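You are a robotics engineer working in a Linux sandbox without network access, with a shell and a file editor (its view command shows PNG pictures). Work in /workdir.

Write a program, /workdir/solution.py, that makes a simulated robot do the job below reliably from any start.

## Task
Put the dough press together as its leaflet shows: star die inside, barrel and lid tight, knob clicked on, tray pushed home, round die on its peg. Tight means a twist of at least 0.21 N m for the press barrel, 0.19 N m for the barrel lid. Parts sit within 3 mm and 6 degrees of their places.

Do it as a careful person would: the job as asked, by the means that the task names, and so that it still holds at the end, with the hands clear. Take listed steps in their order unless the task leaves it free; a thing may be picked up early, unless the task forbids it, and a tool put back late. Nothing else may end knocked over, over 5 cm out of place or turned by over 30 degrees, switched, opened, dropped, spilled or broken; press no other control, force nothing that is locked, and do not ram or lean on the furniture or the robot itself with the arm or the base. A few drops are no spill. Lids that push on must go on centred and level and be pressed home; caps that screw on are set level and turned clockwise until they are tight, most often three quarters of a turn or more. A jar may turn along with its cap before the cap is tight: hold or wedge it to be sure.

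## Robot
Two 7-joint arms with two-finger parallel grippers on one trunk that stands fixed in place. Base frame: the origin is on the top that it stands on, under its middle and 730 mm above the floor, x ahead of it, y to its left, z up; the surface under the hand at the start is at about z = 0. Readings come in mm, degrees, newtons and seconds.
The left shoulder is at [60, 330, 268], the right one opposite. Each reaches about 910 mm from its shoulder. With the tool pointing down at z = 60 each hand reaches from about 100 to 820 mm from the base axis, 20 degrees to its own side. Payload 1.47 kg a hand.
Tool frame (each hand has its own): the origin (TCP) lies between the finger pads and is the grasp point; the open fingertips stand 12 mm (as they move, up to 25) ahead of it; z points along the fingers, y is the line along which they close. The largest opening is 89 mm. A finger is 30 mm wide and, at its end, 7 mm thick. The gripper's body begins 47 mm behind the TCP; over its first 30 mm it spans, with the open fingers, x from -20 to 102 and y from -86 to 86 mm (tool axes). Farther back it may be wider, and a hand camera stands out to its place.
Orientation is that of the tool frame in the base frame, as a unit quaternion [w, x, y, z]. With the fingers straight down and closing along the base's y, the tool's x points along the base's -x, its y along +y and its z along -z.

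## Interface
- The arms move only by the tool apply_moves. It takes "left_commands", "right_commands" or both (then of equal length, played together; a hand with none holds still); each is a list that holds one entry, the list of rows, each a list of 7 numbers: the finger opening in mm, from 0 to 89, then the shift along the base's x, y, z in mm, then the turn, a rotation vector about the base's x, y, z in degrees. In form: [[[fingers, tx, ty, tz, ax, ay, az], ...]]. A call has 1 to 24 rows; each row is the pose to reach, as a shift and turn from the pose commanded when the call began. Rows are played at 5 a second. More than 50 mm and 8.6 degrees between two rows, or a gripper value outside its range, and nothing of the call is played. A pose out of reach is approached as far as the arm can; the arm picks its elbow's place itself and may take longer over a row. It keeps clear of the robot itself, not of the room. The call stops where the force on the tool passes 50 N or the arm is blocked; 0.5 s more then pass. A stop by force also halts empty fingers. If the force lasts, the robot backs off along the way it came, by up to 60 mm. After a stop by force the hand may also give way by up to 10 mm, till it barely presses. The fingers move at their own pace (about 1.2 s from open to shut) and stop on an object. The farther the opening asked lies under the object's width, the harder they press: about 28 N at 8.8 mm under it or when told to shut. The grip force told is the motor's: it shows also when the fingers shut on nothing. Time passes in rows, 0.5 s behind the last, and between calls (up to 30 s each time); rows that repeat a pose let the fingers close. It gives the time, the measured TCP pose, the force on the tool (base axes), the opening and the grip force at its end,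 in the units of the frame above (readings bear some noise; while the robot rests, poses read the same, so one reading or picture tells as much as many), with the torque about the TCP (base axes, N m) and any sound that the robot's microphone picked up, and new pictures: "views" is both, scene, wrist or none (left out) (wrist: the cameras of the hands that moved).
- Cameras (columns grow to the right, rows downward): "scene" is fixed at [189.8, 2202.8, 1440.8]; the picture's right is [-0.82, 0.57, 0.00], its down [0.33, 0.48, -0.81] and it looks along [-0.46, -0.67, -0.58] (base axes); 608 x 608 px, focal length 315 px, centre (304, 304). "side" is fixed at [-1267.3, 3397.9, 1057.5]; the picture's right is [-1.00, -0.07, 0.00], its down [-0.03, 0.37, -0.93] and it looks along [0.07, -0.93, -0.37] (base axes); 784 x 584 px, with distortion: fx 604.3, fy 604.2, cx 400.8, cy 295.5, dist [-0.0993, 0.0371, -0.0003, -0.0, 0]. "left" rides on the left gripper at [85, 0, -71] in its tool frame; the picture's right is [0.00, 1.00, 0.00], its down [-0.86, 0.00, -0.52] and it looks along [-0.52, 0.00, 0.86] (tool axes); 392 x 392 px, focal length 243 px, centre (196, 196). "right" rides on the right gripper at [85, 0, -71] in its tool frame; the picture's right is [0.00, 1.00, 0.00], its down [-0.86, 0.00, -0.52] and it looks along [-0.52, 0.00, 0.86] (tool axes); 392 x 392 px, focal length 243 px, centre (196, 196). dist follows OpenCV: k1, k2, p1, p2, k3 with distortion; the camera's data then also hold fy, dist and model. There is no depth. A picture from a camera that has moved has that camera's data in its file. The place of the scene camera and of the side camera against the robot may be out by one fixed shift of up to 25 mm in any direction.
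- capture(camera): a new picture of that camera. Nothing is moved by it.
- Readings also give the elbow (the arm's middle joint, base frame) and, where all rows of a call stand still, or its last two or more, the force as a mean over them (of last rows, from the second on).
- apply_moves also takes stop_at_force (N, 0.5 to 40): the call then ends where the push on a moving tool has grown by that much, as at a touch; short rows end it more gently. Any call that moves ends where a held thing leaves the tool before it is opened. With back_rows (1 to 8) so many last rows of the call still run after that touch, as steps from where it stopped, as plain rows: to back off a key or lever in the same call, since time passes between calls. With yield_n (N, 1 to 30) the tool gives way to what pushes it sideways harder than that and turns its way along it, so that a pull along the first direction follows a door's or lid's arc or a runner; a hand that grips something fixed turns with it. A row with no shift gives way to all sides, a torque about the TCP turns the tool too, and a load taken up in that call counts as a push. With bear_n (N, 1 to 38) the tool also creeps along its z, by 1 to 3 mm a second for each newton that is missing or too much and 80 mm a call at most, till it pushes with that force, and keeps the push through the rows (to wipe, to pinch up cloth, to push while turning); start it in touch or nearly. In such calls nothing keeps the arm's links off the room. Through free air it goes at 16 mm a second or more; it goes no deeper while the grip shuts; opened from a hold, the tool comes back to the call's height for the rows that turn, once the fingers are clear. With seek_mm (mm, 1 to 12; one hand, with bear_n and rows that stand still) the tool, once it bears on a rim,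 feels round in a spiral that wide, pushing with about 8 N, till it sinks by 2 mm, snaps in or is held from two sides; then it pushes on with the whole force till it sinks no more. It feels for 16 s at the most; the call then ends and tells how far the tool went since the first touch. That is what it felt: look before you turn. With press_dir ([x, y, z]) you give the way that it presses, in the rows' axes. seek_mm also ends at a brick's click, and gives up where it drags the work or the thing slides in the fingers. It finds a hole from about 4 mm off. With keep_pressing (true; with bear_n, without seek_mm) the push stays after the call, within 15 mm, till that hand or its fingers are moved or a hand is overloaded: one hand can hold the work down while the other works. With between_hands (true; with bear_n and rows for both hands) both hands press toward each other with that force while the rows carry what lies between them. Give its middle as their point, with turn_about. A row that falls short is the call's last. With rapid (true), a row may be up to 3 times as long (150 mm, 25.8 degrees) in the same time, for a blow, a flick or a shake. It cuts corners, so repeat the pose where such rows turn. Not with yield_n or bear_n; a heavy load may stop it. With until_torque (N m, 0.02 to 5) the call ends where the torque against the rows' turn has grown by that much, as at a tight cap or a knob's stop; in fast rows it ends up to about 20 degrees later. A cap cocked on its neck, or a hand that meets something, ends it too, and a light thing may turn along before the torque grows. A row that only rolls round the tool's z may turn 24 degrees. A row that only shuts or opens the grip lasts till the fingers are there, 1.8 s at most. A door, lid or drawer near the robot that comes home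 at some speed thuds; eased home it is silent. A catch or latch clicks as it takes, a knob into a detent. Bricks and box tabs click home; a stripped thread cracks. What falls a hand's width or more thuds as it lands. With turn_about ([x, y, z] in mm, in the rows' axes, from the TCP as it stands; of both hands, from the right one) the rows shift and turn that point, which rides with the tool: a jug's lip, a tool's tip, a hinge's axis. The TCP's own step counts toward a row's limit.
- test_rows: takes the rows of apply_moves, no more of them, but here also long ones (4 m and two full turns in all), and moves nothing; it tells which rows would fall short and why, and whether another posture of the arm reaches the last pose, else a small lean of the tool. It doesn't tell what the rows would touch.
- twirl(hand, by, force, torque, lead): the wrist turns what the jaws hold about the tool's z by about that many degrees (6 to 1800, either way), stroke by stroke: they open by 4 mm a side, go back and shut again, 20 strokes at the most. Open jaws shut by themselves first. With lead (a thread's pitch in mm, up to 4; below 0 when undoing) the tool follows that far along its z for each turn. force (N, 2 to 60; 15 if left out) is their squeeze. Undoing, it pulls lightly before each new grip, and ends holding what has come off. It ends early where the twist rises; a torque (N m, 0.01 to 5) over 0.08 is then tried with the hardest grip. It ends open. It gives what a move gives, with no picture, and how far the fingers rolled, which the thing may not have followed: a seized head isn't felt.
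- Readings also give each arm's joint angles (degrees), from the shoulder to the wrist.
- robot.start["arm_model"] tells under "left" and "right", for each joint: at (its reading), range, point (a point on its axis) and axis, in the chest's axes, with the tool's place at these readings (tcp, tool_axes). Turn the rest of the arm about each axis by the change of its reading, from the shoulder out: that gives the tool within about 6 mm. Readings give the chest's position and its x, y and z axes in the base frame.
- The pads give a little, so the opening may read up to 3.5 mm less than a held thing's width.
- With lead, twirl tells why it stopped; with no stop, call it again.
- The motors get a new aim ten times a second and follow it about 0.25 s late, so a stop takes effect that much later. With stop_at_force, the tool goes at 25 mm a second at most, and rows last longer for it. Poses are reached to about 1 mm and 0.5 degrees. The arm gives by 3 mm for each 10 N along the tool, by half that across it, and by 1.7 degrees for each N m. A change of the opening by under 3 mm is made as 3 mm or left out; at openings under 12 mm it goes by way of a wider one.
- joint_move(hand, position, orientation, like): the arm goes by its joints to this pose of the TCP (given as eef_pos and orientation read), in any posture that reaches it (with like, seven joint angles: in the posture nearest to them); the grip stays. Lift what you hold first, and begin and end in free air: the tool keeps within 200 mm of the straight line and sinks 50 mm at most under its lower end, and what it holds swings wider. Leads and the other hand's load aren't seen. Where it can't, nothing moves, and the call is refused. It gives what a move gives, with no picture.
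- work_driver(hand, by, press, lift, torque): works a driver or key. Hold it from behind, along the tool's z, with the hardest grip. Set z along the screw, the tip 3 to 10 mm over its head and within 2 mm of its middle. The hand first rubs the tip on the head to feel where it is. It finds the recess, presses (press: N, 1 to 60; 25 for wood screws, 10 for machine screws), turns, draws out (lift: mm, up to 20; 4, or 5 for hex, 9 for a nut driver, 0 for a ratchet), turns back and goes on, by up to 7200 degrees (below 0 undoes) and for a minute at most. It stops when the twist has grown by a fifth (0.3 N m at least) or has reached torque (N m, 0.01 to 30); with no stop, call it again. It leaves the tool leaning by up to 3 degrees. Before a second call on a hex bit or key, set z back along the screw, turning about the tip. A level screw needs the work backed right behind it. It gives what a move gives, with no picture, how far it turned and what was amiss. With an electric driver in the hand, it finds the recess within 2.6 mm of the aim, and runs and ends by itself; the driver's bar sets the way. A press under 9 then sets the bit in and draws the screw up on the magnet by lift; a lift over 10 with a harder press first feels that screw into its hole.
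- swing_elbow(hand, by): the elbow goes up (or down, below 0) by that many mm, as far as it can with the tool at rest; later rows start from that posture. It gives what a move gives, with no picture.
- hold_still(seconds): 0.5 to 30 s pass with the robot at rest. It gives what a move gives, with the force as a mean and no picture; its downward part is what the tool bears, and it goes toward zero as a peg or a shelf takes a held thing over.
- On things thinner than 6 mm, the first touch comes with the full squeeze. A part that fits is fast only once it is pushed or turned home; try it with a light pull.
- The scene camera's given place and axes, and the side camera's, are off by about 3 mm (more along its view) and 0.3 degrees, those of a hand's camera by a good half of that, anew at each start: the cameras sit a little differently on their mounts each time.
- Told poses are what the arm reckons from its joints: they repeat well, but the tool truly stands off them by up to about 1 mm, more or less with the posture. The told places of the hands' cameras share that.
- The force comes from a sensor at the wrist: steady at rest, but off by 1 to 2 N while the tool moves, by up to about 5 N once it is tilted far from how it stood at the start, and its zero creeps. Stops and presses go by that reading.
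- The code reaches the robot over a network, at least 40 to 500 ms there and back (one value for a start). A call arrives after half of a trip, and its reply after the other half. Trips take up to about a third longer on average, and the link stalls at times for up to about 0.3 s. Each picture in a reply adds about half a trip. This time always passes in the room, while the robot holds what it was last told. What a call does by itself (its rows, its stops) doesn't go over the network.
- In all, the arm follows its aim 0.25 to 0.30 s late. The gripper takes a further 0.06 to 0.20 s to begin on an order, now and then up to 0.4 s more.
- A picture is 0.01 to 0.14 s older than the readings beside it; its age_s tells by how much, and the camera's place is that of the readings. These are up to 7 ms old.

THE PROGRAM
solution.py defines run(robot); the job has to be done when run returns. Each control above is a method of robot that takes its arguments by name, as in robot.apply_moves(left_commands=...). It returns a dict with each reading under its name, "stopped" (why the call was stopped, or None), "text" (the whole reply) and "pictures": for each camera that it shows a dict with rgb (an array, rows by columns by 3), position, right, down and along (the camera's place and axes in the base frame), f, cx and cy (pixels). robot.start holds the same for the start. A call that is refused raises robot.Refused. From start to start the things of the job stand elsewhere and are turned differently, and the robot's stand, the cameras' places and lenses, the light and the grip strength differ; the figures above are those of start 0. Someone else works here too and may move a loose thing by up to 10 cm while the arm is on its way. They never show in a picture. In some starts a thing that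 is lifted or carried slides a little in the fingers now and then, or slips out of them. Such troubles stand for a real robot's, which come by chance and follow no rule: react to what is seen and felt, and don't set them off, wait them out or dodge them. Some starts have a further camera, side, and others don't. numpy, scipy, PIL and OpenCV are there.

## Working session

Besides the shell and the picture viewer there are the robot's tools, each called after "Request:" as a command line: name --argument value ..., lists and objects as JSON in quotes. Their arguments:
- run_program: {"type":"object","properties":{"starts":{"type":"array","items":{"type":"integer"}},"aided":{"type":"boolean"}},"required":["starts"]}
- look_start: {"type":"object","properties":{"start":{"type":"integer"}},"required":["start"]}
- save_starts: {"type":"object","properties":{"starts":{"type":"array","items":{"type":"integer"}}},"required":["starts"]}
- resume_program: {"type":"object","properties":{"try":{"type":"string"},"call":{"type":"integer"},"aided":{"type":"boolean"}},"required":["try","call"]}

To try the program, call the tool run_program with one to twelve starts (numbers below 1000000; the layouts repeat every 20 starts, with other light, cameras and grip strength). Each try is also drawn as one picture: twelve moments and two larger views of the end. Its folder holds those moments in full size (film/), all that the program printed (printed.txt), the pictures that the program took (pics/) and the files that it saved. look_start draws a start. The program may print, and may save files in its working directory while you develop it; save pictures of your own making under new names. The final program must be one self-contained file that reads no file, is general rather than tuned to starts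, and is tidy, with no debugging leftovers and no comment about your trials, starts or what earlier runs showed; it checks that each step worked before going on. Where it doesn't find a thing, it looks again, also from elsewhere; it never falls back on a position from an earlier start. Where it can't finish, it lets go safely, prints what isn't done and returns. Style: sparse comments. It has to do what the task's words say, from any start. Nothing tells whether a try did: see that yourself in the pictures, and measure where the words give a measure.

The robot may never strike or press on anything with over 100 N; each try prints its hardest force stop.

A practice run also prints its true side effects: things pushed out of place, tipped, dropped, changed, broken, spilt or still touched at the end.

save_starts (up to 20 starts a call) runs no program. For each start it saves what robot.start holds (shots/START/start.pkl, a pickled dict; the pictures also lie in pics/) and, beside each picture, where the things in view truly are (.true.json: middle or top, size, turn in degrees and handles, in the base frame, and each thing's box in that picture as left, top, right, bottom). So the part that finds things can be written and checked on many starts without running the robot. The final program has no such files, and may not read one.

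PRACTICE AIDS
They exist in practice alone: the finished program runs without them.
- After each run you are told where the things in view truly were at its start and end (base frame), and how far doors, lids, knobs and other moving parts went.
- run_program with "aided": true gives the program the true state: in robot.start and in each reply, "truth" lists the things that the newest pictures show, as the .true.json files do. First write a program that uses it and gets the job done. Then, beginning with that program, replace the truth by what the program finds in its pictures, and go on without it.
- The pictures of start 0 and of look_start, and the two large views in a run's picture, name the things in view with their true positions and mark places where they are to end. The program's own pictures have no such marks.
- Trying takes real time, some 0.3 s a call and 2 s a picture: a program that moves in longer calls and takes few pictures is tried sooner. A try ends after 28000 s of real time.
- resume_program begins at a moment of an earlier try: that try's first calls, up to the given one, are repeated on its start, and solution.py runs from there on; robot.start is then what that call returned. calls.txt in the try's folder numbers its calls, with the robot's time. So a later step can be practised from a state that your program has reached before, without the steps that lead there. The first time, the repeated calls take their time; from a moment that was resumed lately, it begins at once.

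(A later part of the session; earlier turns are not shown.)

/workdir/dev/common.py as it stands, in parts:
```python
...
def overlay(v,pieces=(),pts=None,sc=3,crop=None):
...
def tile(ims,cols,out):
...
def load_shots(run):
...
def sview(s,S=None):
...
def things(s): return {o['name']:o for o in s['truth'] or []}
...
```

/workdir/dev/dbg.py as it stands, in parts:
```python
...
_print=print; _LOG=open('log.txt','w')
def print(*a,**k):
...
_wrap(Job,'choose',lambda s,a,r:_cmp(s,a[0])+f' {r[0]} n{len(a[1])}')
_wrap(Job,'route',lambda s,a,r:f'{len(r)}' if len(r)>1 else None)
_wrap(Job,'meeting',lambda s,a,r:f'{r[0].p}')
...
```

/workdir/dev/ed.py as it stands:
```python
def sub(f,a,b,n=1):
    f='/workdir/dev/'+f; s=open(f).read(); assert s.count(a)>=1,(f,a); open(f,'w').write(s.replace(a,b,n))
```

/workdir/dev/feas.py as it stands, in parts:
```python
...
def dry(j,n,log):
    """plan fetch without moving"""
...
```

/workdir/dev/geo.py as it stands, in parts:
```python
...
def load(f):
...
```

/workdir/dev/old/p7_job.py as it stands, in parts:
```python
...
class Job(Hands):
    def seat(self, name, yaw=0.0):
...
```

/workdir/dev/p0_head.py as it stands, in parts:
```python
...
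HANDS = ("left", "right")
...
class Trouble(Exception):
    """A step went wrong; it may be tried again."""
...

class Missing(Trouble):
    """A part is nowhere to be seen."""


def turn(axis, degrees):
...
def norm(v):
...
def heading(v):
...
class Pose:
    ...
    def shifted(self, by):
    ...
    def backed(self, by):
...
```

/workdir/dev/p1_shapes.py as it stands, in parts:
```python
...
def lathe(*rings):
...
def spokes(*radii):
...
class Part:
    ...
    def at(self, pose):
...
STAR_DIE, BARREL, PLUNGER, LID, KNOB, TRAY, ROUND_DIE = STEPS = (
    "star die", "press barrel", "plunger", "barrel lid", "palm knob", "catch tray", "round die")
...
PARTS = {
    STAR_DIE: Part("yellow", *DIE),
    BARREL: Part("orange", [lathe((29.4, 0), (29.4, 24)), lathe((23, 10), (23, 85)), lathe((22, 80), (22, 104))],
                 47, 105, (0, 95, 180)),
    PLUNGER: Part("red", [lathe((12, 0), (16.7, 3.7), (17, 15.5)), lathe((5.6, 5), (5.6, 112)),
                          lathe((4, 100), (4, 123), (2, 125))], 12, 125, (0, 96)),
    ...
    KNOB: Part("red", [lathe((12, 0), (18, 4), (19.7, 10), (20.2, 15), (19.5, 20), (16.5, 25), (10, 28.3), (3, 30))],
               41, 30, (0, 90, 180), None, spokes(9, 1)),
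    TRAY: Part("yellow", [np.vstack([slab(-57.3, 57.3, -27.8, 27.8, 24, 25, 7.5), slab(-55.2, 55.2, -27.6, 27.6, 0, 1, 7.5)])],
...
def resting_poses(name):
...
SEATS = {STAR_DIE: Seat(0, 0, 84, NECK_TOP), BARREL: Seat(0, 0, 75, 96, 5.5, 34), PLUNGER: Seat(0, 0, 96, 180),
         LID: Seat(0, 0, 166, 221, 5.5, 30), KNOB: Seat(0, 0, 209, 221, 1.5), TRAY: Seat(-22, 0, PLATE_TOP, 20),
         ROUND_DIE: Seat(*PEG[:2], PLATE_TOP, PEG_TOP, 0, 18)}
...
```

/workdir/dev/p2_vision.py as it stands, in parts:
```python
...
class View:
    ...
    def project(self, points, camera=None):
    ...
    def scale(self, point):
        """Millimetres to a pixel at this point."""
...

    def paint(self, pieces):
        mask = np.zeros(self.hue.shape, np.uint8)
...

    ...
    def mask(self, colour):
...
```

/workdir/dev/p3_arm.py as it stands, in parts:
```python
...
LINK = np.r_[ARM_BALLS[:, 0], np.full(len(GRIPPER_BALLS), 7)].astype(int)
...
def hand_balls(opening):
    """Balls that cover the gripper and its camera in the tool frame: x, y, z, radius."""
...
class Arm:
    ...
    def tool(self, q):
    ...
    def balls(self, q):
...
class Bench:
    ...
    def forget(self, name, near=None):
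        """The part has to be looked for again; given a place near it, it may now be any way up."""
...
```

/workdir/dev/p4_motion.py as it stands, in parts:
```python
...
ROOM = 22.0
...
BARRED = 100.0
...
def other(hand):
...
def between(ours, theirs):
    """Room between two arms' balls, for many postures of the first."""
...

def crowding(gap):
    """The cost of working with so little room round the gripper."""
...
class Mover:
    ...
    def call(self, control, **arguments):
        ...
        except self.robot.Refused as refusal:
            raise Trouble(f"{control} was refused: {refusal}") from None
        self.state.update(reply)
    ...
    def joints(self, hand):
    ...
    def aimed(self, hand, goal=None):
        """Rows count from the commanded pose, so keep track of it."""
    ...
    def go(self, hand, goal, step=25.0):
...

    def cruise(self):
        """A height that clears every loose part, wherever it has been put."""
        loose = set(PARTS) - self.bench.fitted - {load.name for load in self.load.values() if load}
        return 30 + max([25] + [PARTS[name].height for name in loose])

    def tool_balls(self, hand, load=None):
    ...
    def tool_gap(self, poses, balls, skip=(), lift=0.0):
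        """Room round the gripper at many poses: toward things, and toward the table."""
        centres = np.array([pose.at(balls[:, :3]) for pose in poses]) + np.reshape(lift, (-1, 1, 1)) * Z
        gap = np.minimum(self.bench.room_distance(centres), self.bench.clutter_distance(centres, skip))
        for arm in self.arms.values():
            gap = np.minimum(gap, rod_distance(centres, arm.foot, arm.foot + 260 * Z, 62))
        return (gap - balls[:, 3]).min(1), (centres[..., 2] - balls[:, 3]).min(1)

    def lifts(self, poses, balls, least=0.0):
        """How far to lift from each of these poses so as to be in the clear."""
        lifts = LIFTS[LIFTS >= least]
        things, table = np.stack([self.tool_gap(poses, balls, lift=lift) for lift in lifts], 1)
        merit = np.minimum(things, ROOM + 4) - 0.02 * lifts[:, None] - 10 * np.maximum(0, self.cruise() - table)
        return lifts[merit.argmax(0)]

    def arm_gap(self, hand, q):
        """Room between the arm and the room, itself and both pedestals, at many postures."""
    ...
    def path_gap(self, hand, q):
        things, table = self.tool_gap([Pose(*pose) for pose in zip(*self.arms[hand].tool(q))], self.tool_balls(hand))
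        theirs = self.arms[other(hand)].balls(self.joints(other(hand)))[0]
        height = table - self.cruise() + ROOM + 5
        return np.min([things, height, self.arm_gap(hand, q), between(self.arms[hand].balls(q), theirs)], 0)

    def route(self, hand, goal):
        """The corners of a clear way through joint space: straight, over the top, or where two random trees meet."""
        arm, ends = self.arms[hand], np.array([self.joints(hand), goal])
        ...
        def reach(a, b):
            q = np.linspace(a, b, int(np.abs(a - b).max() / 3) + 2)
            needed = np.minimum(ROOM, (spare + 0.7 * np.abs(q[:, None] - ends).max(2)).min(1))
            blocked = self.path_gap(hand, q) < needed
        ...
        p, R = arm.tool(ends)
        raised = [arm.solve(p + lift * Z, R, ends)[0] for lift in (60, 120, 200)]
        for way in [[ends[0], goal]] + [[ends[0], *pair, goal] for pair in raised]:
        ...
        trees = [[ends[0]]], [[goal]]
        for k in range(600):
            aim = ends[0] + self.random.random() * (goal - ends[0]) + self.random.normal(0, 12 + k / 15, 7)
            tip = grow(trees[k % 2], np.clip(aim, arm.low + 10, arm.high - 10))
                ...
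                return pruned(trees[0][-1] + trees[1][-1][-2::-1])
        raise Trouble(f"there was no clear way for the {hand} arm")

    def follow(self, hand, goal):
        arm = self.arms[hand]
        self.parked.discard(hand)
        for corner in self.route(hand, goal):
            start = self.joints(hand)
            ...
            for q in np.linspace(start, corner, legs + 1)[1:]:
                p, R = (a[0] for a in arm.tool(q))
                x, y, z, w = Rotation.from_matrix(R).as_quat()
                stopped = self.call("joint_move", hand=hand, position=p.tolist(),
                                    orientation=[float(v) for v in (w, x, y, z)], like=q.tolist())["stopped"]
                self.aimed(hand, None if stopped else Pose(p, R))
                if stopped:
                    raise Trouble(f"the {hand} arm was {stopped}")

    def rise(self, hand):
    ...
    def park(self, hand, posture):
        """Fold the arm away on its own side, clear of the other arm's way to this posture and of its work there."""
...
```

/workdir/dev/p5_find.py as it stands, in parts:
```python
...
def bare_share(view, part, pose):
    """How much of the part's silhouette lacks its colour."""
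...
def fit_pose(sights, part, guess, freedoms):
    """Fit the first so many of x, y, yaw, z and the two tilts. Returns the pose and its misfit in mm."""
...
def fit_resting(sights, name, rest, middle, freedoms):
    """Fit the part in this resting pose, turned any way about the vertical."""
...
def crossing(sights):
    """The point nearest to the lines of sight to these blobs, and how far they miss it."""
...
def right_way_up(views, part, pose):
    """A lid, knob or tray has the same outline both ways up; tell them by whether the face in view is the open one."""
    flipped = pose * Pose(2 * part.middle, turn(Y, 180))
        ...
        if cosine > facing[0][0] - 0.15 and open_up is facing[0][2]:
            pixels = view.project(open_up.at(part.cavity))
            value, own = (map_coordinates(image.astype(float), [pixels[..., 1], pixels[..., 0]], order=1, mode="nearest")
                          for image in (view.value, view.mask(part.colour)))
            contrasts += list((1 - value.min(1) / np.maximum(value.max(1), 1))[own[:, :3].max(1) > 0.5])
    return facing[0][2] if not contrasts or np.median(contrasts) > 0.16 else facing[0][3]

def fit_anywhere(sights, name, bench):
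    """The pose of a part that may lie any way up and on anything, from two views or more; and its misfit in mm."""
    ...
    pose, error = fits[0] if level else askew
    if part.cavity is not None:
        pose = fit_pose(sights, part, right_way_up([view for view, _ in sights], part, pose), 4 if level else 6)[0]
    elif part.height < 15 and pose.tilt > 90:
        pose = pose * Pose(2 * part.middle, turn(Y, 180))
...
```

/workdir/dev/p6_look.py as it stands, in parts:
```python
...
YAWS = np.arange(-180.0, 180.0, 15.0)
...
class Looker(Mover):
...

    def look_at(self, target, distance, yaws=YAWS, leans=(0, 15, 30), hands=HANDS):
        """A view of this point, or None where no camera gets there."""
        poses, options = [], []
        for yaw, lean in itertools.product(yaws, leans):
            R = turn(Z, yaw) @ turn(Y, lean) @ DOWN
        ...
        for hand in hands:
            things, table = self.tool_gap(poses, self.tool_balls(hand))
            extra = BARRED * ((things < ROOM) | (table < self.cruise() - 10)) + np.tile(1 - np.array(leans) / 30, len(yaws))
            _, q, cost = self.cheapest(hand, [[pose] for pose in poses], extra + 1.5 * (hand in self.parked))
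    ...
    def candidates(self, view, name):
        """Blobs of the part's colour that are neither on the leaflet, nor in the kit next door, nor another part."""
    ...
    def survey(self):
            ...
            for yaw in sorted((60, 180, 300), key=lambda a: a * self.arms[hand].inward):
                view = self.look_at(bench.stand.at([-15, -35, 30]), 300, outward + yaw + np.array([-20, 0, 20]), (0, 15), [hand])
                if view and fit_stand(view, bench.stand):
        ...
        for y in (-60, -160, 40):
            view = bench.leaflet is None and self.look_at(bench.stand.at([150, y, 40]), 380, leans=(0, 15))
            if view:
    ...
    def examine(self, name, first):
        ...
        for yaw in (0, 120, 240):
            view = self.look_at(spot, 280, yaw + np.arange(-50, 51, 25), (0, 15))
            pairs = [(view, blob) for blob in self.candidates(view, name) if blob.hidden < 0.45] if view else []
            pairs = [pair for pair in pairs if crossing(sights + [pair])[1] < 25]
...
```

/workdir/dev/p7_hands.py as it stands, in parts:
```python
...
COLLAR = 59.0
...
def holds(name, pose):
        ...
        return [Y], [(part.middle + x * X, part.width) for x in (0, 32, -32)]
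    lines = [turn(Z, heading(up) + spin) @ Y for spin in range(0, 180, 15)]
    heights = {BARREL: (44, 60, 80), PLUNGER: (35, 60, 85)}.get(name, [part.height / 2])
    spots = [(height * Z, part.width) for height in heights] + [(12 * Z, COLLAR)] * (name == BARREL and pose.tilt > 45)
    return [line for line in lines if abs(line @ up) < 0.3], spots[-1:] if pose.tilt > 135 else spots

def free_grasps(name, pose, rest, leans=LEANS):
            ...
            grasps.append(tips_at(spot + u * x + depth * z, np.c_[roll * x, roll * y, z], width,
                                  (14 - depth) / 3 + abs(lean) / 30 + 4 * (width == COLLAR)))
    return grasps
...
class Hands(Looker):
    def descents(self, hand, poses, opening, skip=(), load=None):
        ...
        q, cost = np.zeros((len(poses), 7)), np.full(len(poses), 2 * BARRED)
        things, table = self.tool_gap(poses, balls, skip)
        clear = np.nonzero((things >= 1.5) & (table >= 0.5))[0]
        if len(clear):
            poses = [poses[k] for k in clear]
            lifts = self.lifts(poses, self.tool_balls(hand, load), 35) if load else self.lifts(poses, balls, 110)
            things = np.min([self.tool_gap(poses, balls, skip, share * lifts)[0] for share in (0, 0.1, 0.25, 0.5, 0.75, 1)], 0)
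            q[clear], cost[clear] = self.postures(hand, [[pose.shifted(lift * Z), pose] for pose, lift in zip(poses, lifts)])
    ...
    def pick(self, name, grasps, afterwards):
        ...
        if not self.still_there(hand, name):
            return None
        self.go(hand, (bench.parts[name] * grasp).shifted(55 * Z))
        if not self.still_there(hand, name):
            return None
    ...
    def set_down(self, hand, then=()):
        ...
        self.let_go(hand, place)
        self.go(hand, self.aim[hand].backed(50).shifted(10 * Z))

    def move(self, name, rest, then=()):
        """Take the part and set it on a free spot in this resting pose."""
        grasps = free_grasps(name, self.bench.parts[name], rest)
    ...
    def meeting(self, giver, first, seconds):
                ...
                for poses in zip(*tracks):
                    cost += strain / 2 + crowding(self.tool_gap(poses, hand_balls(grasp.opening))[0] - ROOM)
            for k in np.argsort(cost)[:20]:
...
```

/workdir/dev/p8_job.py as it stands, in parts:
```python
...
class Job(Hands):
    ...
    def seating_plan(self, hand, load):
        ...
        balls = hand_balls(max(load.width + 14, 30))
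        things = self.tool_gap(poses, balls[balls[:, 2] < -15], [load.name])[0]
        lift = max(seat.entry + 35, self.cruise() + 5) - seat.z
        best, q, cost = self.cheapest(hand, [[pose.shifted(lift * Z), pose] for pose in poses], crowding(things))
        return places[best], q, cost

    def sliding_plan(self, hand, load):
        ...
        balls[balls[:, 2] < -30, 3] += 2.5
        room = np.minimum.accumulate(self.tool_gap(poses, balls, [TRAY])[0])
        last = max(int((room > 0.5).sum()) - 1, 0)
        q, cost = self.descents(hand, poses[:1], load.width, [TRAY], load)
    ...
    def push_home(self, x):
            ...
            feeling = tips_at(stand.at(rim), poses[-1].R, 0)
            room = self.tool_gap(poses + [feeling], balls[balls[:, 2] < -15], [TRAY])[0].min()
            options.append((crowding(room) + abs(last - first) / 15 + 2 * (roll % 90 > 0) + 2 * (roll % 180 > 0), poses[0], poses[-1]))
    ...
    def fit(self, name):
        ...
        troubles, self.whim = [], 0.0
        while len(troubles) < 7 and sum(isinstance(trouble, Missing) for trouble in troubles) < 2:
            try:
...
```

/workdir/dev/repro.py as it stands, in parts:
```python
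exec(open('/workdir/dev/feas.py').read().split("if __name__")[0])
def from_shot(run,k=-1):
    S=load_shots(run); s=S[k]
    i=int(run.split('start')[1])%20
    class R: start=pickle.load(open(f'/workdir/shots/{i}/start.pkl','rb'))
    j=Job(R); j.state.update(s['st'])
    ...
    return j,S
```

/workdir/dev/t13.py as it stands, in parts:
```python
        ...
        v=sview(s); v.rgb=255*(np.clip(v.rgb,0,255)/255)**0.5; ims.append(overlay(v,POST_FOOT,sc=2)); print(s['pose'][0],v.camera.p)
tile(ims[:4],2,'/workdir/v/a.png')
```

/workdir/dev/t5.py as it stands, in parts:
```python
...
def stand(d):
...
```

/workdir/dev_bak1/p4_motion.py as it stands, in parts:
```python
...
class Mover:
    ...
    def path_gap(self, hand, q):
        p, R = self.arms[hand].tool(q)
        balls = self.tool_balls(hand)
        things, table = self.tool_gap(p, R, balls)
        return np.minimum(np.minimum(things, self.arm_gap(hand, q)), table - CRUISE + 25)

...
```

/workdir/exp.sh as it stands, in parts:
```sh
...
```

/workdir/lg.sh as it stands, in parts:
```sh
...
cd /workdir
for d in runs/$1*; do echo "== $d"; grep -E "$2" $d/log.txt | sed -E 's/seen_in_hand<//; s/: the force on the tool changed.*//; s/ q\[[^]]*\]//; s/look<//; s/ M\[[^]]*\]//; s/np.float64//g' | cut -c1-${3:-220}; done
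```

Request:
run_program --starts '[6]' --aided true

```text
start 6: the program ran to its end; ended at 138 s after 93 calls; force stops 0; side effects: none; picture: runs/016_start6/film.png
truly, at the start (base frame, mm): star die middle [356.0, 218.0, 6.0], turned 54.0 degrees; plunger middle [467.0, 50.0, 63.0], turned -32.0 degrees; catch tray middle [535.0, 373.0, 13.0], turned 110.0 degrees; round die middle [299.0, -194.0, 6.0], turned -34.0 degrees; press barrel middle [398.0, -329.0, 27.0], turned 29.0 degrees; barrel lid middle [378.0, 382.0, 10.0], turned 69.0 degrees; palm knob middle [365.0, -118.0, 15.0], turned 38.0 degrees; dough press leaflet middle [621.0, 62.0, 133.0], turned -88.0 degrees; caddy handle middle [460.0, 580.0, 67.0], turned -90.0 degrees; dye pot middle [360.0, 570.0, 29.0], turned -90.0 degrees
truly, at the end (base frame, mm): star die middle [356.0, 218.0, 6.0], turned 54.0 degrees; plunger middle [467.0, 50.0, 63.0], turned -32.0 degrees; catch tray middle [535.0, 373.0, 13.0], turned 110.0 degrees; press barrel middle [398.0, -329.0, 27.0], turned 29.0 degrees; barrel lid middle [378.0, 382.0, 10.0], turned 69.0 degrees
-160 [(110, 1), (120, 2), (130, 1), (140, 1), (150, 2), (160, 2)]
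-110 [(110, 1), (120, 1), (130, 2), (140, 2), (150, 2), (160, 2)]
-55 [(110, 1), (120, 1), (130, 1), (140, 2), (150, 2), (160, 2)]
0 [(110, 3), (120, 1), (130, 1), (140, 1), (150, 2), (160, 2)]
55 [(110, 1), (120, 1), (130, 1), (140, 2), (150, 1), (160, 4)]
110 [(110, 1), (120, 1), (130, 1), (140, 2), (150, 1), (160, 4)]
160 [(110, 3), (120, 1), (130, 2), (140, 2), (150, 2), (160, None)]
160 [(-60, 0), (-70, 2), (-80, 1), (-90, 1)]
110 [(-60, 1), (-70, 2), (-80, 1), (-90, 1)]
55 [(-60, 2), (-70, 2), (-80, 2), (-90, 1)]
0 [(-60, 2), (-70, 2), (-80, 2), (-90, 2)]
-55 [(-60, 3), (-70, 1), (-80, 4), (-90, 3)]
-110 [(-60, 2), (-70, 2), (-80, 5), (-90, 4)]
-160 [(-60, 4), (-70, 4), (-80, 4), (-90, 4)]
```

```bash
cd /workdir; cat > dev/x3.py <<'E'
def _run(robot):
    j=Job(robot); j.bench.stand=None
    j.park('left',j.joints('right'))
    arm=j.arms['right']
    def mv(q):
        q=np.array(q,float); p,R=(a[0] for a in arm.tool(q)); x,y,z,w=Rotation.from_matrix(R).as_quat()
        try:
            r=robot.joint_move(hand='right',position=p.tolist(),orientation=[float(v) for v in (w,x,y,z)],like=q.tolist())
            return p.round(),np.round(r['right_joint angles']),r['stopped']
        except robot.Refused as e: return p.round(),str(e)
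    mv([0,-25,0,130,0,80,-20]); 
    a=np.array([8,15,-11,134,21,99,-53.]); b=np.array([-7,34,0,128,52,141,-84.])
    _print(mv(a)); _print('direct',mv(b)); _print(mv(a))
    for q in np.linspace(a,b,7)[1:]: _print(mv(q), j.arms['right'].balls(q)[0][LINK>3][:,2].min().round())
    _print(mv(a))
E
./exp.sh x3.py
```

```text
ok
```

Request:
run_program --starts '[6]' --aided true

```text
start 6: the program ran to its end; ended at 21 s after 14 calls; force stops 0; side effects: none; picture: runs/017_start6/film.png
truly, at the start (base frame, mm): star die middle [356.0, 218.0, 6.0], turned 54.0 degrees; plunger middle [467.0, 50.0, 63.0], turned -32.0 degrees; catch tray middle [535.0, 373.0, 13.0], turned 110.0 degrees; round die middle [299.0, -194.0, 6.0], turned -34.0 degrees; press barrel middle [398.0, -329.0, 27.0], turned 29.0 degrees; barrel lid middle [378.0, 382.0, 10.0], turned 69.0 degrees; palm knob middle [365.0, -118.0, 15.0], turned 38.0 degrees; dough press leaflet middle [621.0, 62.0, 133.0], turned -88.0 degrees; caddy handle middle [460.0, 580.0, 67.0], turned -90.0 degrees; dye pot middle [360.0, 570.0, 29.0], turned -90.0 degrees
truly, at the end (base frame, mm): star die middle [356.0, 218.0, 6.0], turned 54.0 degrees; plunger middle [467.0, 50.0, 63.0], turned -32.0 degrees; catch tray middle [535.0, 373.0, 13.0], turned 110.0 degrees; press barrel middle [398.0, -329.0, 27.0], turned 29.0 degrees; barrel lid middle [378.0, 382.0, 10.0], turned 69.0 degrees
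(array([ 248., -254.,  126.]), array([  8.,  15., -11., 134.,  21.,  99., -53.]), None)
direct (array([ 296., -189.,  276.]), 'it found no way there; nothing moved')
(array([ 248., -254.,  126.]), array([  8.,  15., -11., 134.,  21.,  99., -53.]), None)
(array([ 240., -232.,  146.]), array([  6.,  18., -10., 133.,  26., 106., -58.]), None) 112.0
(array([ 239., -212.,  170.]), array([  4.,  22.,  -9., 132.,  32., 113., -64.]), None) 124.0
(array([ 245., -197.,  196.]), array([  0.,  24.,  -5., 131.,  36., 120., -68.]), None) 139.0
(array([ 257., -187.,  223.]), array([ -2.,  27.,  -3., 130.,  42., 127., -74.]), None) 143.0
(array([ 275., -184.,  251.]), array([ -5.,  31.,  -1., 129.,  47., 134., -78.]), None) 130.0
(array([ 296., -189.,  276.]), array([ -8.,  34.,   1., 128.,  52., 140., -84.]), None) 118.0
(array([ 248., -254.,  126.]), array([  5.,  15.,  -8., 134.,  21.,  99., -52.]), None)
```

```bash
cd /workdir/dev; grep -n -A32 "slipped" ../runs/015_start16/log.txt | cut -c1-150 | head -50; cat > t.py <<'E'
exec(open('repro.py').read())
S=load_shots('015_start16'); ims=[]
k0=next(k for k,s in enumerate(S) if 'hunt' in s['tag'])
j,_=from_shot('015_start16',k0); print(j.bench.stand.p,j.bench.leaflet.p)
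for k in range(k0,len(S)):
    s=S[k]; T=things(s).get(BARREL)
    if T:
        v=sview(s); y=j.bench.stand.p[1]-575
        im=np.ascontiguousarray(overlay(v,[np.array([[x,y+d,0] for x in (300,500) for d in (0,0.1)])],sc=1.3)); cv2.putText(im,f"{k} {s['tag'][:20]} {len(j.candidates(v,BARREL))}",(2,24),0,0.5,(255,255,255)); ims.append(im)
tile(ims[:6],3,'/workdir/v/a.png')
E
OMP_NUM_THREADS=1 python3 t.py
```

```text
100:TROUBLE Trouble the press barrel slipped out of the fingers
101-105 t170.5 r follow<travel<look_at<hunt<locate  p[ 392.8 -340.9  322. ] tilt29.8 F[ 0.7  0.4 -0.4] M[-0.07, 0.12, -0.07] w32.3/0.1 q[14, -19, 2, 1
102-106 t172.3 r grip<look_at<hunt<locate<fetch  p[ 392.8 -340.9  321.9] tilt29.8 F[ 0.7  0.2 -0.4] M[-0.06, 0.12, -0.07] w88.8/0.2 q[14, -19, 2, 122,
103-108 shot20 right look_at<hunt<locate<fetch<lower
104-EXAMINE press barrel None tilt None truth ([404.0, -558.0, 27.0], 95) cpu0.1
105-109 t175.0 r follow<travel<look_at<hunt<locate  p[ 381.5 -352.8  321.4] tilt29.9 F[ 1.2  0.7 -0.1] M[-0.11, 0.16, -0.11] w88.8/0.0 q[18, -27, -1, 
106-111 shot21 right look_at<hunt<locate<fetch<lower
107-EXAMINE press barrel None tilt None truth ([404.0, -558.0, 27.0], 95) cpu0.1
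108-112 t177.9 r follow<travel<look_at<hunt<locate  p[ 296.9 -226.1  321.5] tilt30.1 F[ 0.8  0.6 -0.2] M[-0.09, 0.12, -0.06] w88.8/0.1 q[10, -27, 25, 
109-114 shot22 right look_at<hunt<locate<fetch<lower
110-EXAMINE press barrel None tilt None truth ([404.0, -558.0, 27.0], 95) cpu0.1
111-115 t180.9 r follow<travel<look_at<hunt<locate  p[ 238.8 -355.2  321.6] tilt29.9 F[ 0.8  0.7 -0.3] M[-0.09, 0.11, -0.06] w88.8/0.0 q[20, -44, 0, 1
112-117 shot23 right look_at<hunt<locate<fetch<lower
113-EXAMINE press barrel None tilt None truth ([404.0, -558.0, 27.0], 95) cpu0.1
114-118 t183.5 r follow<travel<look_at<hunt<locate  p[ 240.9 -352.   321.6] tilt30.0 F[ 0.2  0.1 -0.3] M[-0.01, 0.05, -0.04] w88.8/0.0 q[16, -39, -1, 
115-120 shot24 right look_at<hunt<locate<fetch<lower
116-EXAMINE press barrel None tilt None truth ([404.0, -558.0, 27.0], 95) cpu0.1
117-121 t187.0 r follow<travel<look_at<hunt<locate  p[ 556.8 -304.7  321.6] tilt29.9 F[1.2 1.3 0.2] M[-0.15, 0.14, -0.11] w88.8/0.0 q[-6, 2, 23, 104, 
118-123 shot25 right look_at<hunt<locate<fetch<lower
119-EXAMINE press barrel None tilt None truth ([404.0, -558.0, 27.0], 95) cpu0.1
120-124 t190.0 r follow<travel<look_at<hunt<locate  p[ 371.2 -135.1  322.4] tilt30.0 F[1.6 1.2 0.5] M[-0.11, 0.22, -0.16] w88.8/0.1 q[20, -19, 26, 122
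121-126 shot26 right look_at<hunt<locate<fetch<lower
122-127 t193.0 r follow<travel<look_at<hunt<locate  p[125.8 -76.1 321.8] tilt30.0 F[1.5 0.9 0.2] M[-0.09, 0.22, -0.14] w88.8/0.1 q[9, -43, 55, 120, 10
123-129 shot27 right look_at<hunt<locate<fetch<lower
124-130 t196.8 r follow<park<travel<look_at<hunt  p[ 218.9 -171.2  422.2] tilt14.9 F[0.7 0.5 0.4] M[-0.06, 0.09, -0.05] w88.8/0.0 q[5, -44, 27, 115, 5
125-131 t198.3 r follow<park<travel<look_at<hunt  p[ 243.4 -330.4  480.6] tilt0.2 F[0.3 0.1 0.7] M[-0.03, 0.04, -0.01] w88.8/0.1 q[-2, -45, 1, 110, 1,
126-132 t200.6 l follow<travel<look_at<hunt<locate  p[351.2 298.5 451.7] tilt9.6 F[0.3 0.  0.7] M[0.04, 0.06, -0.03] w88.8/0.1 q[-1, -28, 0, 106, 9, 1
127-133 t202.8 l follow<travel<look_at<hunt<locate  p[355.9  64.1 397.6] tilt20.1 F[0.2 0.6 0.3] M[-0.07, 0.02, 0.02] w88.8/0.0 q[30, -11, 0, 102, 19,
128-134 t204.2 l follow<travel<look_at<hunt<locate  p[ 183.9 -145.2  321.4] tilt29.8 F[ 0.3  0.9 -0.2] M[-0.11, 0.07, 0.05] w88.8/0.1 q[62, 6, 0, 98, 
129-136 shot28 left look_at<hunt<locate<fetch<lower
130-137 t208.2 l follow<travel<look_at<hunt<locate  p[479.2  63.9 321.3] tilt29.9 F[0.7 0.4 0.9] M[0.02, 0.07, -0.03] w88.8/0.1 q[18, 6, 1, 99, 30, 83
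131-139 shot29 left look_at<hunt<locate<fetch<lower
132-140 t211.9 l follow<travel<look_at<hunt<locate  p[273.4 -85.6 327.5] tilt28.1 F[0.8 0.5 0.6] M[-0.02, 0.08, -0.03] w88.8/0.0 q[48, -9, 2, 116, 30,
[320.64 -20.54   0.  ] [473.49 -39.86   0.  ]
```

View /workdir/v/a.png

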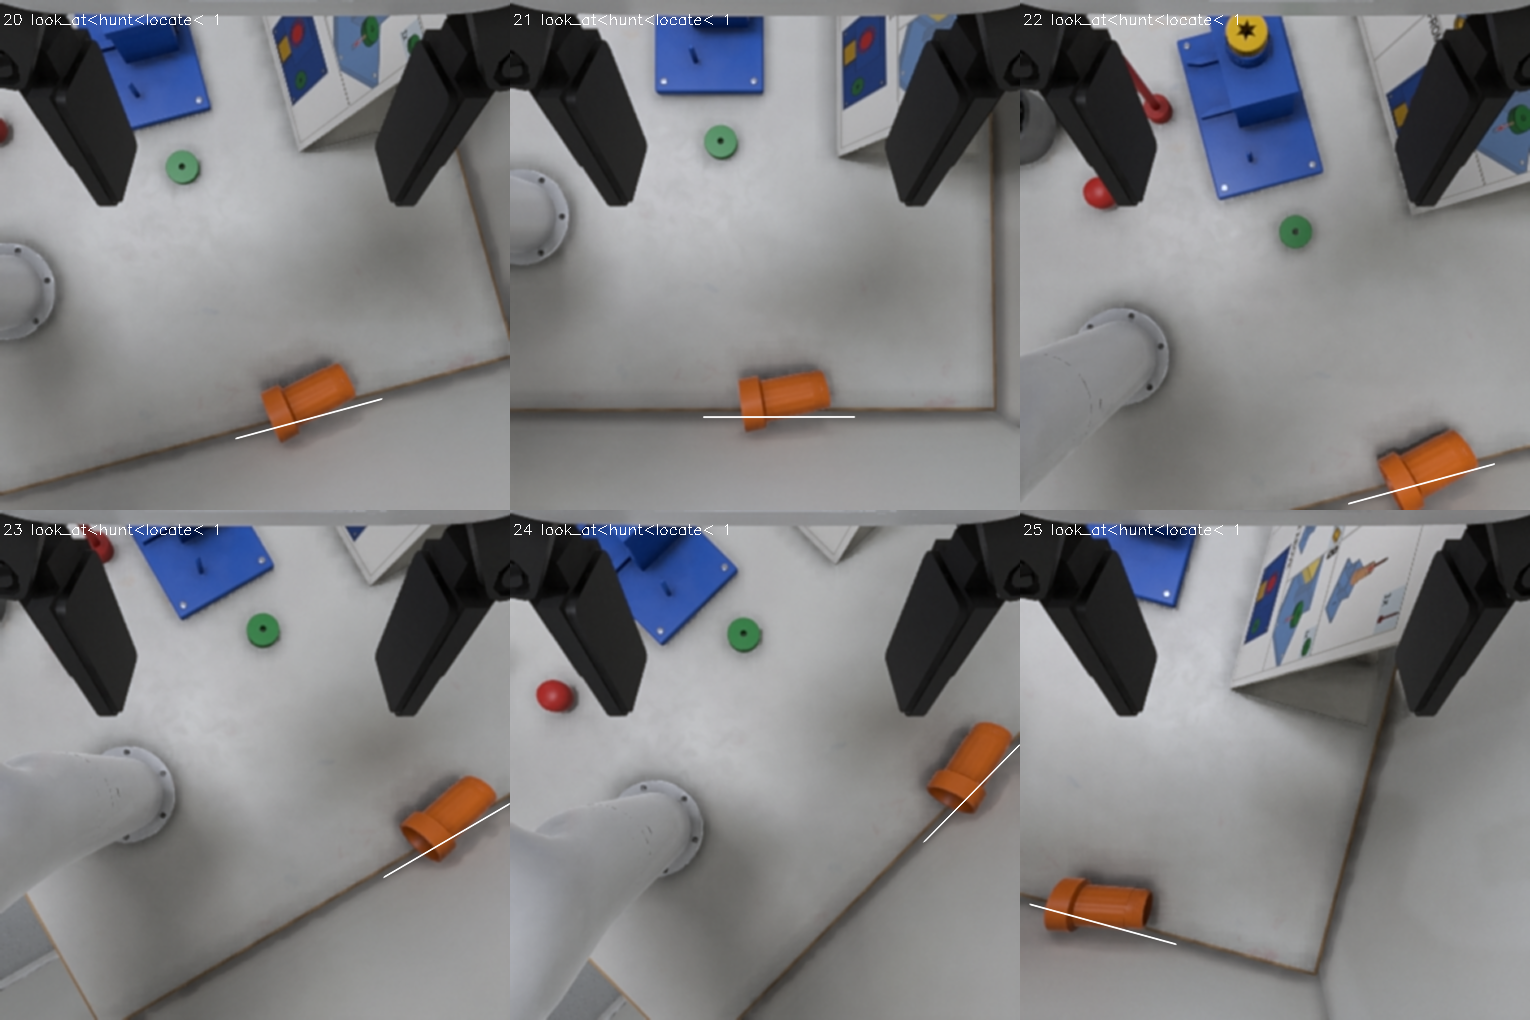

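```bash
cd /workdir/dev; python3 - <<'E'
from ed import sub
# refused legs
sub('p0_head.py','''class Missing(Trouble):''','''class Refusal(Trouble):
    """The robot would not take a call."""


class Missing(Trouble):''')
sub('p4_motion.py','raise Trouble(f"{control} was refused','raise Refusal(f"{control} was refused')
sub('p4_motion.py','''    def follow(self, hand, goal):
        arm = self.arms[hand]
        self.parked.discard(hand)
''','''    def leg(self, hand, q, halvings=3):
        """One joint move; where it is refused, two shorter ones."""
        p, R = (a[0] for a in self.arms[hand].tool(q))
        x, y, z, w = Rotation.from_matrix(R).as_quat()
        try:
            stopped = self.call("joint_move", hand=hand, position=p.tolist(),
                                orientation=[float(v) for v in (w, x, y, z)], like=q.tolist())["stopped"]
        except Refusal:
            if not halvings:
                raise
            self.leg(hand, (self.joints(hand) + q) / 2, halvings - 1)
            return self.leg(hand, q, halvings - 1)
        self.aimed(hand, None if stopped else Pose(p, R))
        if stopped:
            raise Trouble(f"the {hand} arm was {stopped}")

    def follow(self, hand, goal):
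        way = self.route(hand, goal, ROOM, 0.7) or self.route(hand, goal, ROOM / 2, 0.08)
        if not way:
            raise Trouble(f"there was no clear way for the {hand} arm")
        self.parked.discard(hand)
''')
sub('p4_motion.py','''        for corner in self.route(hand, goal):''','''        for corner in way:''')
sub('p4_motion.py','''                p, R = (a[0] for a in arm.tool(q))
                x, y, z, w = Rotation.from_matrix(R).as_quat()
                stopped = self.call("joint_move", hand=hand, position=p.tolist(),
                                    orientation=[float(v) for v in (w, x, y, z)], like=q.tolist())["stopped"]
                self.aimed(hand, None if stopped else Pose(p, R))
                if stopped:
                    raise Trouble(f"the {hand} arm was {stopped}")
''','''                self.leg(hand, q)
''')
sub('p4_motion.py','''    def route(self, hand, goal):
        """The corners of a clear way through joint space: straight, over the top, or where two random trees meet."""''','''    def route(self, hand, goal, room, gain):
        """The corners of a clear way through joint space: straight, over the top, or where two random trees meet.

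        From a tight spot at either end the way has to gain so many mm of room for each degree."""''')
sub('p4_motion.py','np.minimum(ROOM, (spare + 0.7 * np.abs','np.minimum(room, (spare + gain * np.abs')
sub('p4_motion.py','''        for k in range(600):
            aim = ends[0] + self.random.random() * (goal - ends[0]) + self.random.normal(0, 12 + k / 15, 7)''','''        for k in range(300):
            aim = ends[0] + self.random.random() * (goal - ends[0]) + self.random.normal(0, 12 + k / 8, 7)''')
sub('p4_motion.py','''        raise Trouble(f"there was no clear way for the {hand} arm")

    def leg''','''        return None

    def leg''')
sub('dbg.py',"f'{len(r)}' if len(r)>1 else None","'none' if not r else f'{len(r)}' if len(r)>1 else None")
# viewpoints
sub('p6_look.py','''    def look_at(self, target, distance, yaws=YAWS, leans=(0, 15, 30), hands=HANDS):
        """A view of this point, or None where no camera gets there."""
        poses, options = [], []
''','''    def look_at(self, target, distance, yaws=YAWS, leans=(30, 15, 0), hands=HANDS):
        """A view of this point, by choice with the first of the leans; None where no camera gets there."""
        poses, options = [], []
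''')
sub('p6_look.py','np.tile(1 - np.array(leans) / 30, len(yaws))','np.tile(np.arange(len(leans)) / 2, len(yaws))')
sub('p6_look.py','np.array([-20, 0, 20]), (0, 15), [hand])','np.array([-20, 0, 20]), (15, 0), [hand])')
sub('p6_look.py','380, leans=(0, 15))','380, leans=(15, 0))')
sub('p6_look.py','''            view = self.look_at(spot, 280, yaw + np.arange(-50, 51, 25), (0, 15))
''','''            yaws = yaw + np.arange(-50, 51, 20)
            view = self.look_at(spot, 280, yaws, (0, 15, -15)) or self.look_at(spot, 400, yaws, (-15, -30, 30, 45))
''')
# knob
sub('p1_shapes.py','41, 30, (0, 90, 180), None, spokes(9, 1)),','41, 30, (0, 109, 170)),')
sub('p5_find.py','''def fit_anywhere(''','''def by_socket(views, pose):
    """The knob's outline tells little of how it is turned, but its socket shows as a dark spot."""
    part = PARTS[KNOB]
    middle = pose.at(part.middle)
    turns = np.array([turn(Z, yaw) @ turn(Y, tilt) for tilt in range(60, 181, 6) for yaw in range(0, 360, 6)])
    rings = middle + np.einsum("nab,rkb->rnka", turns, np.array([lathe((r, 0))[::5] for r in (2, 9)]) - part.middle)
    darkness = 0
    for view in views:
        inner, outer = view.sample(view.value, rings)
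        facing = turns[:, :, 2] @ (middle - view.camera.p) / norm(middle - view.camera.p)
        seen = (facing > 0.2) & (view.sample(view.mask(part.colour), rings[1]).mean(1) > 0.7)
        darkness += seen * np.maximum(0.85 - inner.mean(1) / np.maximum(np.percentile(outer, 25, 1), 1), 0)
    R = turns[darkness.argmax()] if darkness.max() > 0.2 else np.eye(3)
    return Pose(middle - R @ part.middle, R)


def fit_anywhere(''')
sub('p5_find.py','''    if part.cavity is not None:
        pose = fit_pose(sights, part, right_way_up([view for view, _ in sights], part, pose), 4 if level else 6)[0]
''','''    views = [view for view, _ in sights]
    if name == KNOB:
        pose = by_socket(views, pose)
    elif part.cavity is not None:
        pose = fit_pose(sights, part, right_way_up(views, part, pose), 4 if level else 6)[0]
''')
sub('p5_find.py','''            pixels = view.project(open_up.at(part.cavity))
            value, own = (map_coordinates(image.astype(float), [pixels[..., 1], pixels[..., 0]], order=1, mode="nearest")
                          for image in (view.value, view.mask(part.colour)))
''','''            value, own = (view.sample(image, open_up.at(part.cavity)) for image in (view.value, view.mask(part.colour)))
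''')
sub('p5_find.py','A lid, knob or tray has','A lid or tray has')
sub('p2_vision.py','''    def paint(self, pieces):''','''    def sample(self, image, points):
        pixels = self.project(points)
        return map_coordinates(image.astype(float), [pixels[..., 1], pixels[..., 0]], order=1, mode="nearest")

    def paint(self, pieces):''')
# grasps
sub('p7_hands.py','for spin in range(0, 180, 15)]','for spin in range(0, 180, 12)]')
sub('p7_hands.py','if abs(line @ up) < 0.3]','if abs(line @ up) < 0.6]')
sub('p7_hands.py',' + abs(lean) / 30 + 4 * (width == COLLAR)))',' + abs(lean) / 30 + 8 * abs(y @ pose.R[2]) + 4 * (width == COLLAR)))')
sub('p7_hands.py','''        self.go(hand, self.aim[hand].backed(50).shifted(10 * Z))
''','''        self.go(hand, self.aim[hand].backed(50).shifted(10 * Z))
        if load.name in self.bench.tumbled:
            self.bench.forget(load.name)
''')
sub('p8_job.py','len(troubles) < 7','len(troubles) < 12')
E
cat > t.py <<'E'
exec(open('repro.py').read())
def groups(S):
    G=[]
    for k in [k for k,s in enumerate(S) if 'examine' in s['tag']]:
        if G and G[-1][-1]==k-1 and len(G[-1])<3: G[-1].append(k)
        else: G.append([k])
    return G
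import os
for run in ['015_start12']+[os.path.basename(d) for d in glob.glob('/workdir/runs/01[0-4]*') if 'EXAMINE palm' in open(d+'/log.txt').read()]:
    S=load_shots(run); n=KNOB
    for g in groups(S):
        if n in S[g[0]]['parts']: continue
        j,_=from_shot(run,g[-1]); sights=[]
        for k in g:
            v=sview(S[k]); c=[b for b in j.candidates(v,n) if b.hidden<0.45]
            if c: sights.append((v,max(c,key=lambda b:b.area)))
        if len(sights)<2: print(g,'few');continue
        p,e=fit_anywhere(sights,n,j.bench); T=[things(s).get(n) for s in S[:g[-1]+1] if n in things(s)][-1]
        print(run,g,len(sights),p.at(PARTS[n].middle),round(p.tilt),round(heading(p.R[:,2])),round(e,2),T['centre'],T['tilt'],T['yaw'])
j,S=from_shot('015_start16',20); j.bench.parts[STAR_DIE]=j.bench.stand*SEATS[STAR_DIE].pose(); j.bench.fitted.add(STAR_DIE)
v=sview(S[21]); pose=fit_resting([(v,j.candidates(v,BARREL)[0])],BARREL,resting_poses(BARREL)[1],np.array([404,-558,27.]),3)[0]
print(pose.at(PARTS[BARREL].middle)); j.bench.parts[BARREL]=pose; log=[]; t=time.time(); dry(j,BARREL,log); print(log,time.time()-t)
E
OMP_NUM_THREADS=1 python3 t.py
```

```text
015_start12 [63, 64, 65] 3 [261.09 522.81  70.02] 0 0 4.94 [241.0, -133.0, 19.0] 109 153.0
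015_start12 [66, 67, 68] 3 [ 240.05 -132.81   18.89] 0 0 0.76 [241.0, -133.0, 19.0] 109 153.0
015_start12 [80, 81, 82] 3 [419.02 369.04  87.  ] 0 0 6.87 [441.0, 361.0, 14.0] 165 56.0
015_start12 [90, 91, 92] 3 [341.84  52.71  20.09] 108 -162 0.95 [342.0, 52.0, 19.0] 108 106.0
015_start12 [100, 101, 102] 3 [ 405.87 -350.48   15.  ] 180 30 0.38 [407.0, -351.0, 10.0] 180 44.0
015_start12 [107, 108, 109] 3 [ 395.46 -355.39   15.3 ] 168 132 0.38 [396.0, -355.0, 14.0] 165 42.0
015_start12 [114, 115, 116] 3 [ 440.56 -356.25   15.3 ] 168 -144 0.48 [441.0, -356.0, 14.0] 165 43.0
013_start12 [50, 51, 52] 3 [95.46 -9.14 15.  ] 0 0 1.13 [97.0, -10.0, 15.0] 0 -119.0
[ 405.15 -557.16   27.  ]
['r55:11+2', 'down2', 'r0:0+0'] 3.7610199451446533
```

```bash
cd /workdir/dev; cat > t2.py <<'E'
exec(open('t.py').read().split('import os')[0])
def dk(views,pose):
    part = PARTS[KNOB]
    middle = pose.at(part.middle)
    turns = np.array([turn(Z, yaw) @ turn(Y, tilt) for tilt in range(60, 181, 6) for yaw in range(0, 360, 6)])
    rings = middle + np.einsum("nab,rkb->rnka", turns, np.array([lathe((r, 0))[::5] for r in (2, 9)]) - part.middle)
    out=[]
    for f in (lambda a:a.mean(1),lambda a:np.percentile(a,25,1)):
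      darkness = 0
      for view in views:
        inner, outer = view.sample(view.value, rings)
        facing = turns[:, :, 2] @ (middle - view.camera.p) / norm(middle - view.camera.p)
        seen = (facing > 0.2) & (view.sample(view.mask(part.colour), rings[1]).mean(1) > 0.7)
        darkness += seen * np.maximum(0.85 - f(inner) / np.maximum(np.percentile(outer, 25, 1), 1), 0)
      R=turns[darkness.argmax()]; out.append((round(darkness.max(),2),round(Pose(0*Z,R).tilt),round(heading(R[:,2]))))
    return out
for run,g in [('015_start12',g) for g in ([66,67,68],[90,91,92],[114,115,116])]+[('013_start12',[50,51,52])]:
    S=load_shots(run); n=KNOB
    j,_=from_shot(run,g[-1]); sights=[]
    for k in g:
        v=sview(S[k]); c=[b for b in j.candidates(v,n) if b.hidden<0.45]
        if c: sights.append((v,max(c,key=lambda b:b.area)))
    fits=[fit_resting(sights,n,r,crossing(sights)[0],4) for r in resting_poses(n)]
    print([(round(p.tilt),round(heading(p.R[:,2])),round(e,2)) for p,e in fits],dk([v for v,_ in sights],min(fits,key=lambda f:f[1])[0]))
# upright knobs in ordinary views
for run in ('015_start10','015_start11','015_start17','014_start13'):
    S=load_shots(run); out=[]
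    for s in S:
        if KNOB in s['parts'] and s['parts'][KNOB][0][2]<1:
            v=sview(s); p=Pose(*s['parts'][KNOB])
            if bare_share(v,PARTS[KNOB],p)<0.2 and v.scale(p.p)<1.6: out.append(dk([v],p)[1][0])
    print(out)
E
OMP_NUM_THREADS=1 python3 t2.py | sed 's/np.float64//g'
```

```text
[(0, 0, (2.15)), (109, 31, (0.76)), (170, -44, (2.15))] [((0.06), 108, 24), ((0.21), 108, 30)]
[(0, 0, (2.2)), (109, -165, (0.95)), (170, -102, (2.17))] [((0.57), 108, -162), ((0.64), 114, -162)]
[(0, 0, (0.5)), (109, -73, (1.37)), (170, -59, (0.48))] [((1.41), 168, -144), ((1.52), 168, -162)]
[(0, 0, (2.04)), (109, 162, (2.14)), (170, -150, (2.05))] [((0.0), 60, 0), ((0.0), 60, 0)]
[(0.0), (0.0), (0.0)]
[(0.0), (0.0), (0.0), (0.0), (0.0), (0.0), (0.0), (0.0), (0.0), (0.0), (0.0), (0.0)]
[(0.0), (0.0), (0.0), (0.0), (0.0), (0.0), (0.0)]
[(0.0), (0.0), (0.0), (0.0), (0.0), (0.0), (0.0)]
```

```bash
cd /workdir/dev; python3 - <<'E'
from ed import sub
sub('p5_find.py','''        inner, outer = view.sample(view.value, rings)
''','''        inner, outer = np.percentile(view.sample(view.value, rings), 25, 2)
''')
sub('p5_find.py','0.85 - inner.mean(1) / np.maximum(np.percentile(outer, 25, 1), 1), 0)','0.85 - inner / np.maximum(outer, 1), 0)')
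sub('p5_find.py','if darkness.max() > 0.2 else np.eye(3)','if darkness.max() > 0.08 else pose.R if 60 < pose.tilt < 130 else np.eye(3)')
sub('p4_motion.py','''    def cruise(self):
        """A height that clears every loose part, wherever it has been put."""
        loose = set(PARTS) - self.bench.fitted - {load.name for load in self.load.values() if load}
        return 30 + max([25] + [PARTS[name].height for name in loose])
''','''    def headroom(self, poses, balls, lift=0.0):
        """Height of the gripper at many poses over what clears the loose parts, even if they have been shifted."""
        centres, floor = placed(poses, balls, lift), 25.0
        for name in set(PARTS) - self.bench.fitted - {load.name for load in self.load.values() if load}:
            pose, top = self.bench.parts.get(name), PARTS[name].height
            if pose is not None:
                away = norm((centres - pose.at(PARTS[name].middle))[..., :2]) - balls[:, 3]
                top = pose.at(PARTS[name].points)[:, 2].max() - np.maximum(0, away - 130)
            floor = np.maximum(floor, top)
        return (centres[..., 2] - balls[:, 3] - floor - 30).min(1)
''')
sub('p4_motion.py','''def crowding(''','''def placed(poses, balls, lift):
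    return np.array([pose.at(balls[:, :3]) for pose in poses]) + np.reshape(lift, (-1, 1, 1)) * Z


def crowding(''')
sub('p4_motion.py','''        """Room round the gripper at many poses: toward things, and toward the table."""
        centres = np.array([pose.at(balls[:, :3]) for pose in poses]) + np.reshape(lift, (-1, 1, 1)) * Z
''','''        """Room between the gripper at many poses and the things on and round the table."""
        centres = placed(poses, balls, lift)
''')
sub('p4_motion.py','''(gap - balls[:, 3]).min(1), (centres[..., 2] - balls[:, 3]).min(1)''','''(gap - balls[:, 3]).min(1)''')
sub('p4_motion.py','''        things, table = np.stack([self.tool_gap(poses, balls, lift=lift) for lift in lifts], 1)
        merit = np.minimum(things, ROOM + 4) - 0.02 * lifts[:, None] - 10 * np.maximum(0, self.cruise() - table)
        return lifts[merit.argmax(0)]
''','''        merit = [np.minimum(self.tool_gap(poses, balls, lift=lift), ROOM + 4) - 0.02 * lift
                 + 10 * np.minimum(self.headroom(poses, balls, lift), 0) for lift in lifts]
        return lifts[np.argmax(merit, 0)]
''')
sub('p4_motion.py','''        things, table = self.tool_gap([Pose(*pose) for pose in zip(*self.arms[hand].tool(q))], self.tool_balls(hand))
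        theirs = self.arms[other(hand)].balls(self.joints(other(hand)))[0]
        height = table - self.cruise() + ROOM + 5
        return np.min([things, height, self.arm_gap(hand, q), between(self.arms[hand].balls(q), theirs)], 0)
''','''        poses, balls = [Pose(*pose) for pose in zip(*self.arms[hand].tool(q))], self.tool_balls(hand)
        theirs = self.arms[other(hand)].balls(self.joints(other(hand)))[0]
        return np.min([self.tool_gap(poses, balls), self.headroom(poses, balls) + ROOM + 5, self.arm_gap(hand, q),
                       between(self.arms[hand].balls(q), theirs)], 0)
''')
sub('p4_motion.py','for lift in (60, 120, 200)]','for lift in (30, 60, 120, 200)]')
sub('p6_look.py','''            things, table = self.tool_gap(poses, self.tool_balls(hand))
            extra = BARRED * ((things < ROOM) | (table < self.cruise() - 10)) + np''','''            balls = self.tool_balls(hand)
            cramped = (self.tool_gap(poses, balls) < ROOM) | (self.headroom(poses, balls) < -10)
            extra = BARRED * cramped + np''')
sub('p7_hands.py','''        things, table = self.tool_gap(poses, balls, skip)
        clear = np.nonzero((things >= 1.5) & (table >= 0.5))[0]
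''','''        heights = (placed(poses, balls, 0)[..., 2] - balls[:, 3]).min(1)
        clear = np.nonzero((self.tool_gap(poses, balls, skip) >= 1.5) & (heights >= 0.5))[0]
''')
sub('p7_hands.py','share * lifts)[0] for','share * lifts) for')
sub('p7_hands.py','hand_balls(grasp.opening))[0] - ROOM','hand_balls(grasp.opening)) - ROOM')
sub('p8_job.py','''[load.name])[0]
        lift = max(seat.entry + 35, self.cruise() + 5) - seat.z
''','''[load.name])
        lift = seat.entry + 35 - seat.z
        lift -= min(0, self.headroom(poses, self.tool_balls(hand, load), lift).min())
''')
sub('p8_job.py','[TRAY])[0])\n        last','[TRAY]))\n        last')
sub('p8_job.py','[TRAY])[0].min()','[TRAY]).min()')
E
grep -n "cruise\|tool_gap(" p*.py; cd ..; ./build.sh
```

```text
p4_motion.py:155:    def tool_gap(self, poses, balls, skip=(), lift=0.0):
p4_motion.py:166:        merit = [np.minimum(self.tool_gap(poses, balls, lift=lift), ROOM + 4) - 0.02 * lift
p4_motion.py:213:        return np.min([self.tool_gap(poses, balls), self.headroom(poses, balls) + ROOM + 5, self.arm_gap(hand, q),
p6_look.py:28:            cramped = (self.tool_gap(poses, balls) < ROOM) | (self.headroom(poses, balls) < -10)
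p7_hands.py:78:        clear = np.nonzero((self.tool_gap(poses, balls, skip) >= 1.5) & (heights >= 0.5))[0]
p7_hands.py:82:            things = np.min([self.tool_gap(poses, balls, skip, share * lifts) for share in (0, 0.1, 0.25, 0.5, 0.75, 1)], 0)
p7_hands.py:212:                    cost += strain / 2 + crowding(self.tool_gap(poses, hand_balls(grasp.opening)) - ROOM)
p8_job.py:37:        things = self.tool_gap(poses, balls[balls[:, 2] < -15], [load.name])
p8_job.py:51:        room = np.minimum.accumulate(self.tool_gap(poses, balls, [TRAY]))
p8_job.py:162:            room = self.tool_gap(poses + [feeling], balls[balls[:, 2] < -15], [TRAY]).min()
1819 solution.py
```

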